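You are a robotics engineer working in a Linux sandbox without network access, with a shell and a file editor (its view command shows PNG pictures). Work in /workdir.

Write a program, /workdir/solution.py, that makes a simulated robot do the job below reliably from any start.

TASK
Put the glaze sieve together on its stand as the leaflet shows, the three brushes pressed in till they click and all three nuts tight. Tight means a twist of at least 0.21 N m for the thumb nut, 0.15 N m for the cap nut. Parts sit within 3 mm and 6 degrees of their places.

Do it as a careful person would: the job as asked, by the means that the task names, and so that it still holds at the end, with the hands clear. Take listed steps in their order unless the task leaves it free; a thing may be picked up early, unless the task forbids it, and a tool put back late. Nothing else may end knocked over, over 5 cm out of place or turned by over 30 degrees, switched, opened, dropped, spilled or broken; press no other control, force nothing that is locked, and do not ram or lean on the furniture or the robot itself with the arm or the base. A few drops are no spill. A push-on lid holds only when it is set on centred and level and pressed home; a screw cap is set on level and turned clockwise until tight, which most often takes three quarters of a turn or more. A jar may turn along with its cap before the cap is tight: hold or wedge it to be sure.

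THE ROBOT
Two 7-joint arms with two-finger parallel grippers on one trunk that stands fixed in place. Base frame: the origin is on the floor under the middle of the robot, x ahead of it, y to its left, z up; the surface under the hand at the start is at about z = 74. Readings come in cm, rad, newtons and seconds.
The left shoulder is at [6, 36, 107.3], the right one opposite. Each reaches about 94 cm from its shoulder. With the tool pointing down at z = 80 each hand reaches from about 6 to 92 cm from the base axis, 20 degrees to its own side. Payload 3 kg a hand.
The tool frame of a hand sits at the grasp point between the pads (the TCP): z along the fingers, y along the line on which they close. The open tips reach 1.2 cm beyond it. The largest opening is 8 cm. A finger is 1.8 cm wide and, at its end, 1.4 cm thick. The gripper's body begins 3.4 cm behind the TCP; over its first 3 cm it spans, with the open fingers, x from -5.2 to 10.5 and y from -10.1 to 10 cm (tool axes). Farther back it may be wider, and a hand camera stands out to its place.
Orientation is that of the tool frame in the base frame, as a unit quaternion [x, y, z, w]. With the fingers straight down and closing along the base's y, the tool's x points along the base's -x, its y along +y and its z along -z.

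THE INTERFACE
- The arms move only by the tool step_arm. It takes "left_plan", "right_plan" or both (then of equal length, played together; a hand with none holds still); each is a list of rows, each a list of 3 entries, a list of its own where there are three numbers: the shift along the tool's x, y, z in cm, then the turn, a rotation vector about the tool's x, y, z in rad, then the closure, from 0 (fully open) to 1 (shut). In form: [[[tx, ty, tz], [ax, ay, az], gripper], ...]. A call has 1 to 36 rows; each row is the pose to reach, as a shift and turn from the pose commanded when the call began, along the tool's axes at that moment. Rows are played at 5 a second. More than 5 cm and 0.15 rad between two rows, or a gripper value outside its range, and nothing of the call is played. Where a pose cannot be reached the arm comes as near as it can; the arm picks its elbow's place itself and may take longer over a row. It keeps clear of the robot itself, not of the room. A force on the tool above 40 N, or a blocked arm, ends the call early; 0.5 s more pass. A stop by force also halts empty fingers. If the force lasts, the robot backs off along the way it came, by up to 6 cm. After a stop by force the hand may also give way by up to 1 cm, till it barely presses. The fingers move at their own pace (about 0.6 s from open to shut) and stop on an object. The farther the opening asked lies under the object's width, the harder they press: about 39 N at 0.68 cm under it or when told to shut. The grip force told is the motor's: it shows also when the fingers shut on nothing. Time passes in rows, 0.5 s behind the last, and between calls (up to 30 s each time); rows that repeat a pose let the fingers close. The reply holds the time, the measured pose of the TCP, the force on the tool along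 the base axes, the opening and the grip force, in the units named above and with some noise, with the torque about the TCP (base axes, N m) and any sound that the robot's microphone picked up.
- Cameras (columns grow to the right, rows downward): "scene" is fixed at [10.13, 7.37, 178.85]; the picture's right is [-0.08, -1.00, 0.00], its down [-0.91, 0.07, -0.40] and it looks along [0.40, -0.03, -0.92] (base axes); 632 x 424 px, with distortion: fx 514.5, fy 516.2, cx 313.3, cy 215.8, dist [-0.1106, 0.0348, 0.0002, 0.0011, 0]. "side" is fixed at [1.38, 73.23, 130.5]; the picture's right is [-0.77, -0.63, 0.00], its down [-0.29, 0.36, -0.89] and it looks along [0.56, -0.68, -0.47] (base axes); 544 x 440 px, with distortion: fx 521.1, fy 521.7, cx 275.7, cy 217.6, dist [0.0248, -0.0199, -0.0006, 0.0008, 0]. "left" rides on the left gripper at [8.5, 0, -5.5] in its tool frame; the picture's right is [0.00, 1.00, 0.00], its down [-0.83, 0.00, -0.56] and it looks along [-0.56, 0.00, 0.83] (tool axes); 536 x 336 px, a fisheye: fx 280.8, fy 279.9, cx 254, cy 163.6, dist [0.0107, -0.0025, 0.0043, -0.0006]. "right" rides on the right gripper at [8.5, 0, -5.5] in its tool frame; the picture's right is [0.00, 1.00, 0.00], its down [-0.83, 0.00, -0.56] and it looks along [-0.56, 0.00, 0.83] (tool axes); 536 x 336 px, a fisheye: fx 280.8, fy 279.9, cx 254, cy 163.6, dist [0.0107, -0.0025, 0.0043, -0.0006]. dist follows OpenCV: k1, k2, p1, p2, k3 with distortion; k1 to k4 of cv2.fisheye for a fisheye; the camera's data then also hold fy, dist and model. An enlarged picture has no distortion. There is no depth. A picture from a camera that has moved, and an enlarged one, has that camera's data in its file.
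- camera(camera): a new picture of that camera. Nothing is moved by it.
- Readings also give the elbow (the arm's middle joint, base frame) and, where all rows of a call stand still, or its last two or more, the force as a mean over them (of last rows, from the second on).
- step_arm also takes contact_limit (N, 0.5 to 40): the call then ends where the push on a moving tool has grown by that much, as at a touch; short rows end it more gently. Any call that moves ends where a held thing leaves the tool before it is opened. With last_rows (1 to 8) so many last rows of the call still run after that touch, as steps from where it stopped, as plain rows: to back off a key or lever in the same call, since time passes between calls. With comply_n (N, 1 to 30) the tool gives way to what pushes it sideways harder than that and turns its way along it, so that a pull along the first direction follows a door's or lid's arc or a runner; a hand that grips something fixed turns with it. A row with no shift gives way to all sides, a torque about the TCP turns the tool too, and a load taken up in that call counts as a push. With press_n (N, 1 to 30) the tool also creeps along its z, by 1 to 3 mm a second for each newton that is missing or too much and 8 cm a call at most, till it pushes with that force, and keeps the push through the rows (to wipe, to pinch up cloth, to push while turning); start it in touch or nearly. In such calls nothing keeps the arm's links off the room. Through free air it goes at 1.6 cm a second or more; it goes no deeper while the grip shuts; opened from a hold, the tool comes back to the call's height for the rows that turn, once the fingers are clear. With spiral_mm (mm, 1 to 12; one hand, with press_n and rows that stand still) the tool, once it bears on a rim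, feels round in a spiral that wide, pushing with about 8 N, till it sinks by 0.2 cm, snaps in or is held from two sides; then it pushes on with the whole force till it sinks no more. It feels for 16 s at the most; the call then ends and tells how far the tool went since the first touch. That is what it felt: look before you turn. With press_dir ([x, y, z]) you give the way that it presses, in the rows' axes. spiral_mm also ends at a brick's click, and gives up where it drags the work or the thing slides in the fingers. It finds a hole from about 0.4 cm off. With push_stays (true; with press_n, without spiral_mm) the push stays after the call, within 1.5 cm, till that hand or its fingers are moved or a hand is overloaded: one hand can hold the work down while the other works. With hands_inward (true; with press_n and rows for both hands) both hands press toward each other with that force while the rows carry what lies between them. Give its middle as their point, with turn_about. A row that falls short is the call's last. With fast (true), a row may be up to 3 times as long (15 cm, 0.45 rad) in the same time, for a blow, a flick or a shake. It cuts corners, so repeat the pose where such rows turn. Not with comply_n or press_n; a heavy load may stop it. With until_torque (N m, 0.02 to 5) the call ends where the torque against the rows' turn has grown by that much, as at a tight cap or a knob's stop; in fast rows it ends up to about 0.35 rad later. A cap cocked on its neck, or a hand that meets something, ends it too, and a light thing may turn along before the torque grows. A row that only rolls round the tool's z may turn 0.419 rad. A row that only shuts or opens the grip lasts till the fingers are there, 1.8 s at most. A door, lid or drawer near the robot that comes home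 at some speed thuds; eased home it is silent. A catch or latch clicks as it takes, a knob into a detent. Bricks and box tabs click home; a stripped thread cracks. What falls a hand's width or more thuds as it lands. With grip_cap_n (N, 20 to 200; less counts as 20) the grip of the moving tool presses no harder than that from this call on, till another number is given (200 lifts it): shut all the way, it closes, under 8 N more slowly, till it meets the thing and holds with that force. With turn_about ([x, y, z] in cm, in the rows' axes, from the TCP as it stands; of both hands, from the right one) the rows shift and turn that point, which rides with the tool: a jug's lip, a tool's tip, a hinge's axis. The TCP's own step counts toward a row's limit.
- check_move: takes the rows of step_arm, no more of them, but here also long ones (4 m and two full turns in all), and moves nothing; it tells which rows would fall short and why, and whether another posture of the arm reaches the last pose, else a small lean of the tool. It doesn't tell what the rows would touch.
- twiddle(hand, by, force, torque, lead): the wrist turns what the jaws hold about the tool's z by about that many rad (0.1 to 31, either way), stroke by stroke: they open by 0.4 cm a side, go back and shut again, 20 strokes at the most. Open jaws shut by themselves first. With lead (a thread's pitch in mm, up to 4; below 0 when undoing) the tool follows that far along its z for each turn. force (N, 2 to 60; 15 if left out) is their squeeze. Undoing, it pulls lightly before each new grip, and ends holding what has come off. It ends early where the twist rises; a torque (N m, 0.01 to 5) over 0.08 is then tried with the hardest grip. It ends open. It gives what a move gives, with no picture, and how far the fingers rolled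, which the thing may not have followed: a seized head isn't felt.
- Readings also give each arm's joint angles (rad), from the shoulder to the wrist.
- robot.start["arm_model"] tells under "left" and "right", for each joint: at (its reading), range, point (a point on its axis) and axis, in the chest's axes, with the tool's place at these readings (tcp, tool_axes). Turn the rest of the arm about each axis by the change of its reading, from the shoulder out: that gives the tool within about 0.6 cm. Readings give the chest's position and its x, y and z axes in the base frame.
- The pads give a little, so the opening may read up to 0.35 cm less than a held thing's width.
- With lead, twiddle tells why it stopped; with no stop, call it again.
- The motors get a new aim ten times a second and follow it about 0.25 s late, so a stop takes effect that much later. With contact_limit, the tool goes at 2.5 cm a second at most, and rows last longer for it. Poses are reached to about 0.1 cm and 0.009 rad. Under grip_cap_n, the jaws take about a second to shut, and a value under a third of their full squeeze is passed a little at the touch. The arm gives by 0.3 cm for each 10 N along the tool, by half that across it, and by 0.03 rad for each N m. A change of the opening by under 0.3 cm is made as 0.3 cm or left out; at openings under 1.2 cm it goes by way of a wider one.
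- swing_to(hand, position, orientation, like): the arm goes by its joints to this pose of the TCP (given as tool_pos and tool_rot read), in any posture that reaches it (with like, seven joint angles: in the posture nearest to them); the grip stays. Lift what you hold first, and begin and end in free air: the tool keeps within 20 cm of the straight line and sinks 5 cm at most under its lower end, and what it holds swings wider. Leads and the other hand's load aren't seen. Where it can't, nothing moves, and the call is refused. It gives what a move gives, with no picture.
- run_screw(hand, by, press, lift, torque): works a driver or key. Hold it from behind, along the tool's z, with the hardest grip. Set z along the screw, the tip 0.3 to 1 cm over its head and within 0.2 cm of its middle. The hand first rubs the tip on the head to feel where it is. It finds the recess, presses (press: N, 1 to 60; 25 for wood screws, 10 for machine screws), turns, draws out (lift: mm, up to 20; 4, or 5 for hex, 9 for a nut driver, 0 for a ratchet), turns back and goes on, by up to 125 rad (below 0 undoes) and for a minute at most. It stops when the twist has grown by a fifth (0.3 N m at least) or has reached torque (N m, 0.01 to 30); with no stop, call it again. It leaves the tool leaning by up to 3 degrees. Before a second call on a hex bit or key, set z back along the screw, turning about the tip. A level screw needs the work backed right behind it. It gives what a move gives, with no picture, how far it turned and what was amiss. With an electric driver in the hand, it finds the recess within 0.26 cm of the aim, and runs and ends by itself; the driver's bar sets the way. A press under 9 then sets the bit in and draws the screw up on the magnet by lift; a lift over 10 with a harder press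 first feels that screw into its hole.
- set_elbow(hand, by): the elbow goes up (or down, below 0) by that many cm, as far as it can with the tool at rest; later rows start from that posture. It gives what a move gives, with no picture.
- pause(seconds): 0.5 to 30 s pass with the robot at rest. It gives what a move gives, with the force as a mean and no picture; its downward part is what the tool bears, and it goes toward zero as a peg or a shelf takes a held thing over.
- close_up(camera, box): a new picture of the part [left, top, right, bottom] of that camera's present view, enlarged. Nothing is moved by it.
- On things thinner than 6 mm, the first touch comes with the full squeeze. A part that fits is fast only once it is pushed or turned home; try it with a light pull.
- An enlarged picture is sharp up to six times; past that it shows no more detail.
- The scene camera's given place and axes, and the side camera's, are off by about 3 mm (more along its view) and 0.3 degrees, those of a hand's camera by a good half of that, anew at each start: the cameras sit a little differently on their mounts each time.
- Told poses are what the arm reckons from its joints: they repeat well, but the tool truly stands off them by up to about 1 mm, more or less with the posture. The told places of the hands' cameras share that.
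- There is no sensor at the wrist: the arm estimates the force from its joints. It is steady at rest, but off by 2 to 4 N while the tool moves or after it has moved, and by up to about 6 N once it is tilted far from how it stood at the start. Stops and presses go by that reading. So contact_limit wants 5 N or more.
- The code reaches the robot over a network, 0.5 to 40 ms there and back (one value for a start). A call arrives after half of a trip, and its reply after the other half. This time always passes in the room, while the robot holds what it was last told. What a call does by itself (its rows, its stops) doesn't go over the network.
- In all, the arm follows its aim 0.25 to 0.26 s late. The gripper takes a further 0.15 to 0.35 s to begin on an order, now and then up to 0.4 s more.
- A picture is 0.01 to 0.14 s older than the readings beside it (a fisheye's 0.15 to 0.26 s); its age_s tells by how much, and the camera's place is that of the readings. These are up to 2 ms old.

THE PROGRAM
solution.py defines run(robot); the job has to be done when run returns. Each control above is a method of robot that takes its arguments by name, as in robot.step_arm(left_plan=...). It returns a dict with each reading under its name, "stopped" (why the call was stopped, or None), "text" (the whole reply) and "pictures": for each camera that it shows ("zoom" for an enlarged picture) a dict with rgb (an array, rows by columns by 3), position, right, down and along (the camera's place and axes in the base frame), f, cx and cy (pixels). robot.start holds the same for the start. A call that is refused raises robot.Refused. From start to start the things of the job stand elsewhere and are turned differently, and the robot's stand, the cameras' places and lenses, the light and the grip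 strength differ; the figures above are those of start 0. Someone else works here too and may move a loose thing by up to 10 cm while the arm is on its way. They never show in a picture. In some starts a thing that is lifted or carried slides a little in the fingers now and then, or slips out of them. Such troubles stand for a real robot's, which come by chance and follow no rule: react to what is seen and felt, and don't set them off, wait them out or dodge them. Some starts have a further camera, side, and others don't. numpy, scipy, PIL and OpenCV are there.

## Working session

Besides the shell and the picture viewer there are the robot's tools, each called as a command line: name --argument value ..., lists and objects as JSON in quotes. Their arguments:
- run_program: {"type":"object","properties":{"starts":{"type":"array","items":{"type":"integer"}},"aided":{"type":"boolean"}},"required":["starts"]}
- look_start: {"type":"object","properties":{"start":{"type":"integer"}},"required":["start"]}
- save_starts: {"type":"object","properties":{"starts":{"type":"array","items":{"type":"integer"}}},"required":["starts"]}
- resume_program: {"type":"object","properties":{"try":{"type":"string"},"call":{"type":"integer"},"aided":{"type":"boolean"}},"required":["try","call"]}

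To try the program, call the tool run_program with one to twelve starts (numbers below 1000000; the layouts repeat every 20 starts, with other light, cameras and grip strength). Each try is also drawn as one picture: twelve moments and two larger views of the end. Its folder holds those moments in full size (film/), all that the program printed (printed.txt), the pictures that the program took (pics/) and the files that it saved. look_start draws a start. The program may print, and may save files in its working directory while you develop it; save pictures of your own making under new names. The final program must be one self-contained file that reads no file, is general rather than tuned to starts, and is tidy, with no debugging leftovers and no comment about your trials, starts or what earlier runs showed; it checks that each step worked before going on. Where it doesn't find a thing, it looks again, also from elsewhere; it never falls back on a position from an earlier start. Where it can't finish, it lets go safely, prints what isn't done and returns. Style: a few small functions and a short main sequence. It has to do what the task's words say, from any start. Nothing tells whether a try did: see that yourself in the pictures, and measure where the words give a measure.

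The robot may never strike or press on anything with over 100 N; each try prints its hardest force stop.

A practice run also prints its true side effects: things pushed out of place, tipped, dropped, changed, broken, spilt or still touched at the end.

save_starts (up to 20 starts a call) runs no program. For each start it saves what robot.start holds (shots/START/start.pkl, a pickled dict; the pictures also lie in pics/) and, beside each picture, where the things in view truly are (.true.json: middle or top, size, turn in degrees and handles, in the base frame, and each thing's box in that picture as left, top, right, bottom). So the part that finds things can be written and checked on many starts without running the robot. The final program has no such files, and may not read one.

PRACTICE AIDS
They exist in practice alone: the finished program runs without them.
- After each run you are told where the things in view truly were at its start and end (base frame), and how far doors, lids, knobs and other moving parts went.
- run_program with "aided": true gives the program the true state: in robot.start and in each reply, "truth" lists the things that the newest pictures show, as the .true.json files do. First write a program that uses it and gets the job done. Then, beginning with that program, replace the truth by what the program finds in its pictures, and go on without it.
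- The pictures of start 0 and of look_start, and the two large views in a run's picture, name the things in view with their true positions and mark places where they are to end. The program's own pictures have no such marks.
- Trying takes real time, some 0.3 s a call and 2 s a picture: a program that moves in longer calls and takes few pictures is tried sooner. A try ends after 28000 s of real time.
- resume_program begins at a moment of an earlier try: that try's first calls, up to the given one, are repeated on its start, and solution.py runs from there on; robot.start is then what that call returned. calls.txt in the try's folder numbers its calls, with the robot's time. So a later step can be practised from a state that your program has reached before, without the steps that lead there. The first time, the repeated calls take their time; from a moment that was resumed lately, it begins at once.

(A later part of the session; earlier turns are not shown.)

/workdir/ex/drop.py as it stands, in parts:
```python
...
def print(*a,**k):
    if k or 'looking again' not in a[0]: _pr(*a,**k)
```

```bash
cd /workdir; echo; cat hooks.py; echo; grep -n "def heard" -A6 solution.py; grep -n "sounds" solution.py; grep -n "def lower" -A16 solution.py
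```

```text
# ======== development hooks (not part of the final program)
import time as _t, pickle as _p, os as _os, traceback as _tb
np.set_printoptions(precision=2,suppress=True,linewidth=200)
_log=open('log.txt','w'); _T0=_t.time(); _N=[0]; _G={'depth':0}
def L(*a): print('%4d %4d'%(_t.time()-_T0,_G.get('sim',0)),*a,file=_log,flush=True)
def _f(F): return '%s y%.1f t%.1f'%(F[:3,3],wrap(yaw_of(F)),tilt_of(F))
_NAMES={id(v):k for k,v in list(globals().items()) if isinstance(v,Shape)}
_TN={'mesh screen':'SCREEN','brush rotor':'ROTOR','sieve hopper':'HOPPER','sieve bridge':'BRIDGE','brass bush':'BUSH','sieve crank':'CRANK','sieve brush':'BRUSH','thumb nut':'NUT','cap nut':'CAP'}
_fit=fit
def fit(picture,shape,frame,spread,others=(),pivot=None):
    G,s=_fit(picture,shape,frame,spread,others,pivot); n=_NAMES.get(id(shape),'pads'); who=[s.name for s in _tb.extract_stack()[:-1] if s.name not in('<genexpr>','best_fit')][-1]
    if not hasattr(picture,'n'):
        _N[0]+=1; picture.n=_N[0]; cv2.imwrite('p%03d.jpg'%picture.n,np.uint8(picture.rgb.clip(0,255))[...,::-1],[1,93])
    with open('fits.pkl','ab') as f: _p.dump(dict(n=picture.n,data={k:v for k,v in picture.data.items() if k!='rgb'},eye=picture.eye,axes=picture.axes,shape=n,frame=frame,spread=spread,pivot=pivot,out=G,share=s,who=who,truth=_G.get('truth'),
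        others=[(_NAMES.get(id(a)) or float(2*a.solids[3].hull.points[:,1].min()),b) for a,b in others]),f)
    if who not in('fit_leaning','readings_of','read_rotor','<listcomp>'):
        m=moved(G,shape.middle); tr=[t for t in _G.get('truth') or [] if _TN.get(t['name'])==n]; tr=min(tr,key=lambda t:norm(t['centre']-m)) if tr else None
        L('   fit',who,'p%03d'%picture.n,n,'%.2f'%s,_f(G),'d',G[:3,3]-frame[:3,3],'ERR %s y%d t%d'%(m-tr['centre'],tr['yaw'],tr['tilt']) if tr else '')
    return G,s
def _wrap(name,show):
    f=globals()[name]
    def g(*a,**k):
        try: r=f(*a,**k)
        except Trouble as e: L(name,'TROUBLE',e); raise
        L(name,show(r,*a)); return r
    globals()[name]=g
_wrap('recognise',lambda r,p,kind,c,reach,*a:'p%03d %s r%d %.2f %s'%(getattr(p,'n',0),kind.name,reach,r[0],_f(r[1]) if r[1] is not None else c[:3,3]))
_wrap('in_reach',lambda r,b,pl:'%s %d %s'%(_tb.extract_stack()[-3].name,len(pl),r and '%s %.1f %s %s %s'%(r.part.kind.name,r.cost,r.arm.side,r.arm.coordinates(r.pick).round(),r.arm.coordinates(r.place).round())))
for _n in ('set_in','leave_seated','look_at','pick_up','stand_down','press_brush','crank_direction','slide','turn_to_helper','tighten','get_ready','free_hands'): _wrap(_n,lambda r,*a:'ok %.2f'%r if isinstance(r,float) else 'ok')
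_wrap('aim',lambda r,b,arm,*a:'goal %s held %s'%(arm.coordinates(r),arm.held[:3,3]))
_wrap('press_bush',lambda r,b:[a.frame[2,3]-4 for a in b.arms])
_wrap('read_rotor',lambda r,b,*a:_f(b.part('rotor').frame))
_attempt=attempt
def attempt(bench,step):
    L('=== MOUNT',next(n for n,s in STEPS if s is step),'call',_G['calls']); _G['bench']=bench; return _attempt(bench,step)
class _Robot:
    def __init__(s,r): s.r=r; s.start=r.start; s.Refused=r.Refused; _G['calls']=0
    def __getattr__(s,name):
        def f(**k):
            _G['calls']+=1
            try: r=getattr(s.r,name)(**k)
            except s.r.Refused as e: L('REFUSED',name,e); raise
            _G['sim']=r.get('time_s',_G.get('sim',0))
            if name in('camera','close_up'): _G['truth']=r.get('truth')
            h=k.get('hand') or ('left' if 'left_plan' in k else 'right')
            if name=='step_arm':
                with open('joints.pkl','ab') as jf: _p.dump((h,r[h+'_tool_pos'],r[h+'_tool_rot'],r[h+'_joint angles'],r[h+'_elbow']),jf)
            extra=[l.replace("out of reach, approached as far as the arm can","out of reach").replace("(1 is at the shoulder)","")[:150] for l in r['text'].split('\n') if not l.startswith(('left_','right_','chest','time_s','stops so far','left joints','right joints','hardest press'))]
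            if name=='swing_to': L('SWING',h,r[h+'_tool_pos'])
            elif name=='set_elbow': L('  elbow',h,r[h+'_tool_pos'],np.array(r[h+'_joint angles'][:3]))
            elif name=='check_move':
                if 'short' in r['text']: L('  check',r['text'][:150])
            elif name in('step_arm','twiddle','pause') and (extra or k.get('press_n') or k.get('contact_limit',12)!=12):
                L(' ',name,_G['calls'],h,{a:b for a,b in k.items() if a in('contact_limit','press_n','by')},r[h+'_tool_pos'],'F',r[h+'_ft_force'],'w',r[h+'_width'],extra)
            return r
        return f
_run=run
def run(robot):
    _run(_Robot(robot)); print('real %d s'%(_t.time()-_T0))

899:    def heard(self, *words):
900-        return any(word in sound for word in words for sound in self.sounds)
901-
902-    def other(self, arm):
903-        return self.arms[1 - self.arms.index(arm)]
904-
905-    def handiest(self, goal_of):
659:    def __init__(self, robot, side, readings, sounds):
660:        self.robot, self.side, self.readings, self.sounds = robot, side, readings, sounds
690:        self.sounds += [line for line in reply["text"].splitlines() if line.startswith("heard")]
882:        self.robot, self.sounds, readings = robot, [], dict(robot.start)
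883:        self.arms = [Arm(robot, side, readings, self.sounds) for side in ("left", "right")]
900:        return any(word in sound for word in words for sound in self.sounds)
1426:    bench.sounds.clear()
783:    def lower(self, depth, force):
784-        """Pushes down, with this force at the most, and lets the push off."""
785-        goal = raised(self.frame, -depth)
786-        if self.follow(self.line(self.frame, goal, 0.15), contact_limit=force):
787-            self.follow([raised(self.frame, self.frame[2, 3] - goal[2, 3])])
788-
789-    def feel_in(self):
790-        """Pushes down while it feels round for the way in."""
791-        self.follow([self.frame] * 10, press_n=9, spiral_mm=3, press_dir=(-self.frame[2, :3]).tolist())
792-
793-    def travel(self, goal, sky, floor=TABLE):
794-        """Goes over the skyline to the goal, or to a pose straight above it, and never sinks below the floor.
795-
796-        A wide load gets room to droop.
797-        """
798-        points, clearance = self.body[0].surface(), 3
799-        if self.load:
```

```bash
cd /workdir && ls -d runs/07[0-5]* | head -80; d=$(ls -d runs/07[0-5]*/log.txt | tail -1); echo $d; grep -i "snap\|click" $d | cut -c1-330; sed -n 1340,1386p solution.py
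```

```text
runs/070_start1700
runs/070_start1703
runs/070_start1704
runs/070_start1705
runs/070_start1707
runs/070_start1708
runs/070_start1709
runs/070_start1710
runs/070_start1715
runs/070_start1716
runs/070_start1719
runs/070_start1728
runs/071_start1700
runs/071_start1728
runs/072_start1700
runs/072_start1703
runs/072_start1728
runs/073_start1700
runs/073_start1703
runs/073_start1705
runs/073_start1728
runs/074_start1800
runs/074_start1801
runs/074_start1802
runs/074_start1803
runs/074_start1804
runs/074_start1805
runs/074_start1806
runs/074_start1807
runs/074_start1808
runs/074_start1809
runs/074_start1810
runs/074_start1811
runs/075_start1812
runs/075_start1813
runs/075_start1814
runs/075_start1815
runs/075_start1816
runs/075_start1817
runs/075_start1818
runs/075_start1819
runs/075_start1827
runs/075_start1828
runs/075_start1841
runs/075_start1845
runs/073_start1728/log.txt
 219  209   step_arm 159 left {'contact_limit': 22} [62.78, 15.54, 85.6] F [-1.5, 2.0, 2.3] w 0.0 ['heard: snap', "stopped in row 13 (left hand): the force on the tool changed by as much as was asked; the commanded pose now lies on the row's line, as far along as t"]
 286  289   step_arm 211 right {'contact_limit': 22} [57.76, 13.87, 85.48] F [0.4, 0.2, 2.3] w 0.0 ['heard: snap', "stopped in row 14 (right hand): the force on the tool changed by as much as was asked; the commanded pose now lies on the row's line, as far along as "]
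 340  362   step_arm 250 left {'contact_limit': 22} [61.75, 10.35, 85.57] F [0.7, 1.0, 3.0] w 0.0 ['heard: snap', "stopped in row 13 (left hand): the force on the tool changed by as much as was asked; the commanded pose now lies on the row's line, as far along as t"]
def find_load(bench, arm, picture):
    """Sees the held part, which may have slid down in the fingers. Where it is hidden, it counts as unmoved."""
    kind, part, others = arm.load, arm.frame @ arm.held, [*bench.things(), arm.body]
    upright = pose(arm.frame[:3, 3], yaw_of(arm.frame))
    seen, share = fit(picture, kind.shape, part, (0.12, 0.06, 0.25, 1, 3, 1.5), others, upright)
    if share > 0.45:
        return seen
    if picture.unhidden(moved(part, kind.shape.surface(kind.shape.radius / 3)), bench.things()).mean() < 0.5:
        return part
    slid = [raised(part, -drop) @ pose(yaw=spin) for drop in np.arange(0.7, kind.slide, 0.7) for spin in range(-40, 41, 20)]
    seen, share = best_fit(picture, kind.shape, slid, (0.15, 0.15, 0.35, 2, 2, 10), others)
    if share < 0.6:
        raise Trouble(f"the {kind.name} has shifted in the fingers")
    return seen


def aim(bench, arm, seat):
    """Sees the held part and its seat in one picture. Gives the hand's pose with the part home."""
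    kind = arm.load
    entry, middle = raised(seat.target(kind), kind.rise)[:3, 3], moved(arm.frame @ arm.held, kind.shape.middle)
    picture = arm.view((entry + middle) / 2, kind.shape.radius + (6 if kind.shape is BRUSH else 2.5))
    part = find_load(bench, arm, picture)
    arm.held = inv(arm.frame) @ part
    find_seat(bench, arm, picture, seat, (kind.shape, part))
    return nearest_spin(kind, seat.target(kind), part) @ inv(arm.held)


def set_in(bench, plan, seat):
    arm, kind, goal = plan.arm, plan.arm.load, plan.place

    def short():
        return arm.frame[2, 3] - goal[2, 3] - kind.slack

    bench.bring(arm, raised(goal, kind.rise + kind.slide))
    for again in (False, True, True):
        goal = aim(bench, arm, seat)
        arm.creep(raised(goal, kind.rise + 0.7))
        goal = aim(bench, arm, seat)
        arm.settle(raised(goal, kind.rise + 0.35))
        arm.lower(kind.rise + 0.6, 10)
        if short() > 0 and (again or short() < kind.rise / 5):
            arm.feel_in()
        if short() < 0:
            return
        arm.move(raised(goal, kind.rise + kind.slide), step=0.5)
    raise Trouble(f"the {kind.name} does not go in")
```

```bash
cd /workdir && cp solution.py final_076.py && md5sum solution.py && cat > solution.py <<'EOF'
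def run(robot):
    for cam in ("scene", "left", "right"):
        r = robot.camera(camera=cam)
        for t in r["truth"]:
            if "brush" in t["name"] or "screen" in t["name"] or "cap" in t["name"]:
                print(cam, {k: v for k, v in t.items() if k not in ("box", "size", "handles")})
EOF
awk 'NR>=130 && NR<=275 {printf "%s:%s:%s ", $1,$2,$4}' runs/077_start2036/calls.txt; tail -2 runs/077_start2036/calls.txt
```

```text
494dc1c5ae5543d10b048b8a7986306a  solution.py
130:186.3:step_arm 131:191.8:step_arm 132:192.5:step_arm 133:194.8:step_arm 134:195.8:pause 135:195.8:close_up 136:197.0:step_arm 137:198.3:step_arm 138:200.0:step_arm 139:201.0:step_arm 140:207.3:step_arm 141:208.0:step_arm 142:211.9:step_arm 143:212.9:pause 144:212.9:close_up 145:214.0:step_arm 146:215.0:pause 147:215.0:close_up 148:216.0:step_arm 149:216.7:step_arm 150:220.6:step_arm 151:221.3:step_arm 152:222.8:step_arm 153:224.1:step_arm 154:225.1:pause 155:225.1:close_up 156:227.2:step_arm 157:228.7:step_arm 158:229.6:step_arm 159:230.3:step_arm 160:234.2:step_arm 161:235.2:step_arm 162:235.8:step_arm 163:236.6:step_arm 164:239.4:step_arm 165:240.7:step_arm 166:244.0:check_move 167:245.7:step_arm 168:247.4:step_arm 169:251.7:step_arm 170:252.4:step_arm 171:254.7:step_arm 172:255.7:pause 173:255.7:close_up 174:256.8:step_arm 175:258.1:step_arm 176:259.8:step_arm 177:260.8:step_arm 178:265.5:step_arm 179:266.2:step_arm 180:269.9:step_arm 181:270.9:pause 182:270.9:close_up 183:272.2:step_arm 184:273.2:pause 185:273.2:close_up 186:274.2:step_arm 187:274.9:step_arm 188:278.8:step_arm 189:279.5:step_arm 190:280.8:step_arm 191:282.1:step_arm 192:283.1:pause 193:283.1:close_up 194:285.0:step_arm 195:286.7:step_arm 196:287.4:step_arm 197:288.1:step_arm 198:292.2:step_arm 199:293.1:step_arm 200:293.8:step_arm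 201:296.9:step_arm 202:298.1:step_arm 203:301.1:check_move 204:302.8:step_arm 205:304.4:step_arm 206:308.7:step_arm 207:309.4:step_arm 208:311.7:step_arm 209:312.7:pause 210:312.7:close_up 211:314.0:step_arm 212:315.3:step_arm 213:316.0:step_arm 214:316.7:step_arm 215:317.4:step_arm 216:318.1:step_arm 217:318.8:step_arm 218:320.5:step_arm 219:321.4:step_arm 220:328.7:step_arm 221:329.4:step_arm 222:333.8:step_arm 223:334.8:pause 224:334.8:close_up 225:335.9:step_arm 226:336.9:pause 227:336.9:close_up 228:337.9:step_arm 229:341.8:step_arm 230:342.5:step_arm 231:344.0:step_arm 232:345.3:step_arm 233:346.3:pause 234:346.3:close_up 235:348.4:step_arm 236:350.1:step_arm 237:351.2:step_arm 238:351.9:step_arm 239:356.1:step_arm 240:356.9:step_arm 241:357.7:step_arm 242:358.4:step_arm 243:359.1:step_arm 244:362.1:step_arm 245:363.4:step_arm 246:368.1:step_arm 247:374.4:step_arm 248:374.4:check_move 249:375.5:step_arm 250:376.2:step_arm 251:383.1:step_arm 252:383.9:step_arm 253:384.9:step_arm 254:385.9:pause 255:385.9:close_up 256:387.4:step_arm 257:388.9:step_arm 258:389.6:step_arm 259:390.3:step_arm 260:391.0:step_arm 261:391.7:step_arm 262:392.4:step_arm 263:394.1:step_arm 264:395.6:step_arm 265:399.8:step_arm 266:400.4:step_arm 267:404.9:step_arm 268:405.9:pause 269:405.9:close_up 270:407.2:step_arm 271:408.2:pause 272:408.2:close_up 273:409.3:step_arm 274:410.0:step_arm 275:410.7:step_arm 638 1401.3 s step_arm
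639 1407.4 s step_arm
```

resume_program --try "077_start2036" --call 639 --aided true

```text
start 2036: the program ran to its end; ended at 1407 s after 3 calls; force stops 0; side effects: none; picture: runs/078_start2036/film.png
truly, at the start (base frame, cm): mesh screen middle [36.8, 13.2, 75.8], turned 1.0 degrees; brush rotor middle [33.0, -23.1, 78.9], turned 126.0 degrees; sieve hopper middle [57.1, 23.2, 77.0], turned 9.0 degrees; sieve bridge middle [67.4, -14.8, 74.6], turned 86.0 degrees; brass bush middle [56.1, -24.8, 75.1], turned -145.0 degrees; sieve crank middle [63.0, -33.8, 76.3], turned 60.0 degrees; sieve brush middle [57.4, -18.4, 75.7], turned -10.0 degrees; sieve brush middle [43.9, -41.6, 75.7], turned -79.0 degrees; sieve brush middle [43.0, -25.5, 75.7], turned 127.0 degrees; thumb nut middle [67.6, 3.3, 74.7], turned 141.0 degrees; thumb nut middle [32.0, 2.7, 74.7], turned -166.0 degrees; cap nut middle [48.6, -19.8, 74.9], turned -1.0 degrees; leaflet middle [82.6, -8.0, 87.3], turned -93.0 degrees; catch bowl middle [51.3, -3.1, 76.3], turned -6.0 degrees
truly, at the end (base frame, cm): mesh screen middle [51.4, -3.1, 82.2], turned 15.0 degrees; brush rotor middle [52.1, -3.2, 87.1], turned -99.0 degrees; sieve hopper middle [51.4, -3.1, 84.0], turned -45.0 degrees; sieve bridge middle [51.3, -3.1, 87.6], turned 85.0 degrees; brass bush middle [51.3, -3.0, 88.2], turned -111.0 degrees; sieve crank middle [51.0, -5.5, 91.9], turned -94.0 degrees; sieve brush middle [49.4, -5.7, 82.6], turned -129.0 degrees; sieve brush middle [50.2, 0.0, 82.6], turned 22.0 degrees; sieve brush middle [54.7, -3.6, 82.8], turned 58.0 degrees; thumb nut middle [52.3, 6.5, 89.0], turned -119.0 degrees; thumb nut middle [50.3, -12.8, 89.0], turned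 134.0 degrees; cap nut middle [51.2, -3.0, 91.7], turned 136.0 degrees
scene {'name': 'mesh screen', 'centre': [51.4, -3.1, 82.2], 'yaw': 15.0, 'tilt': 0, 'foot_top_z': [80.4, 84.0]}
scene {'name': 'brush rotor', 'centre': [52.1, -3.2, 87.1], 'yaw': -99.0, 'tilt': 2, 'foot_top_z': [82.1, 92.1]}
scene {'name': 'sieve brush', 'centre': [49.4, -5.7, 82.6], 'yaw': -129.0, 'tilt': 2, 'foot_top_z': [80.9, 84.4]}
scene {'name': 'sieve brush', 'centre': [50.2, 0.0, 82.6], 'yaw': 22.0, 'tilt': 2, 'foot_top_z': [80.9, 84.3]}
scene {'name': 'sieve brush', 'centre': [54.7, -3.6, 82.8], 'yaw': 58.0, 'tilt': 2, 'foot_top_z': [81.0, 84.5]}
scene {'name': 'cap nut', 'centre': [51.2, -3.0, 91.7], 'yaw': 136.0, 'tilt': 2, 'foot_top_z': [90.8, 92.7]}
left {'name': 'mesh screen', 'centre': [51.4, -3.1, 82.2], 'yaw': 15.0, 'tilt': 0, 'foot_top_z': [80.4, 84.0]}
left {'name': 'brush rotor', 'centre': [52.1, -3.2, 87.1], 'yaw': -99.0, 'tilt': 2, 'foot_top_z': [82.1, 92.1]}
left {'name': 'sieve brush', 'centre': [49.4, -5.7, 82.6], 'yaw': -129.0, 'tilt': 2, 'foot_top_z': [80.9, 84.4]}
left {'name': 'sieve brush', 'centre': [50.2, 0.0, 82.6], 'yaw': 22.0, 'tilt': 2, 'foot_top_z': [80.9, 84.3]}
left {'name': 'sieve brush', 'centre': [54.7, -3.6, 82.8], 'yaw': 58.0, 'tilt': 2, 'foot_top_z': [81.0, 84.5]}
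left {'name': 'cap nut', 'centre': [51.2, -3.0, 91.7], 'yaw': 136.0, 'tilt': 2, 'foot_top_z': [90.8, 92.7]}
right {'name': 'mesh screen', 'centre': [51.4, -3.1, 82.2], 'yaw': 15.0, 'tilt': 0, 'foot_top_z': [80.4, 84.0]}
right {'name': 'brush rotor', 'centre': [52.1, -3.2, 87.1], 'yaw': -99.0, 'tilt': 2, 'foot_top_z': [82.1, 92.1]}
right {'name': 'sieve brush', 'centre': [49.4, -5.7, 82.6], 'yaw': -129.0, 'tilt': 2, 'foot_top_z': [80.9, 84.4]}
right {'name': 'sieve brush', 'centre': [50.2, 0.0, 82.6], 'yaw': 22.0, 'tilt': 2, 'foot_top_z': [80.9, 84.3]}
right {'name': 'sieve brush', 'centre': [54.7, -3.6, 82.8], 'yaw': 58.0, 'tilt': 2, 'foot_top_z': [81.0, 84.5]}
right {'name': 'cap nut', 'centre': [51.2, -3.0, 91.7], 'yaw': 136.0, 'tilt': 2, 'foot_top_z': [90.8, 92.7]}
```

```bash
cd /workdir && cp final_076.py solution.py && md5sum solution.py runs/077_start2036/solution.py runs/076_start1900/solution.py && python3 -m py_compile solution.py && echo compiled; grep -h . runs/076_*/printed.txt | sort | uniq -c; for d in runs/07[67]_*; do echo "$d slips $(grep -c slipped $d/printed.txt) held/refused $(grep -cE 'held up|refused' $d/printed.txt)"; done
```

```text
494dc1c5ae5543d10b048b8a7986306a  solution.py
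494dc1c5ae5543d10b048b8a7986306a  runs/077_start2036/solution.py
494dc1c5ae5543d10b048b8a7986306a  runs/076_start1900/solution.py
compiled
      1 Mishap: the brush is not where it was.
      1 Mishap: the brush slipped out of the fingers.
      1 Mishap: the cap nut slipped out of the fingers.
      1 Mishap: the hopper slipped out of the fingers.
      2 Mishap: the left arm refused a move (row 1 steps farther than a row can; nothing moved).
      1 Mishap: the right arm refused a move (row 1 steps farther than a row can; nothing moved).
      3 Mishap: the right hand was held up on its way.
      1 Mishap: the thumb nut slipped out of the fingers.
     12 The sieve is together.
runs/076_start1900 slips 0 held/refused 2
runs/076_start1901 slips 0 held/refused 0
runs/076_start1904 slips 0 held/refused 0
runs/076_start1905 slips 0 held/refused 0
runs/076_start1906 slips 0 held/refused 0
runs/076_start1907 slips 1 held/refused 2
runs/076_start1908 slips 1 held/refused 0
runs/076_start1913 slips 0 held/refused 1
runs/076_start1915 slips 1 held/refused 1
runs/076_start1916 slips 0 held/refused 0
runs/076_start1917 slips 1 held/refused 0
runs/076_start1918 slips 0 held/refused 0
runs/077_start2002 slips 0 held/refused 0
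runs/077_start2003 slips 1 held/refused 1
runs/077_start2009 slips 0 held/refused 0
runs/077_start2010 slips 0 held/refused 0
runs/077_start2011 slips 1 held/refused 1
runs/077_start2012 slips 0 held/refused 0
runs/077_start2014 slips 0 held/refused 1
runs/077_start2019 slips 0 held/refused 0
runs/077_start2025 slips 0 held/refused 0
runs/077_start2027 slips 3 held/refused 0
runs/077_start2033 slips 0 held/refused 0
runs/077_start2036 slips 0 held/refused 0
```

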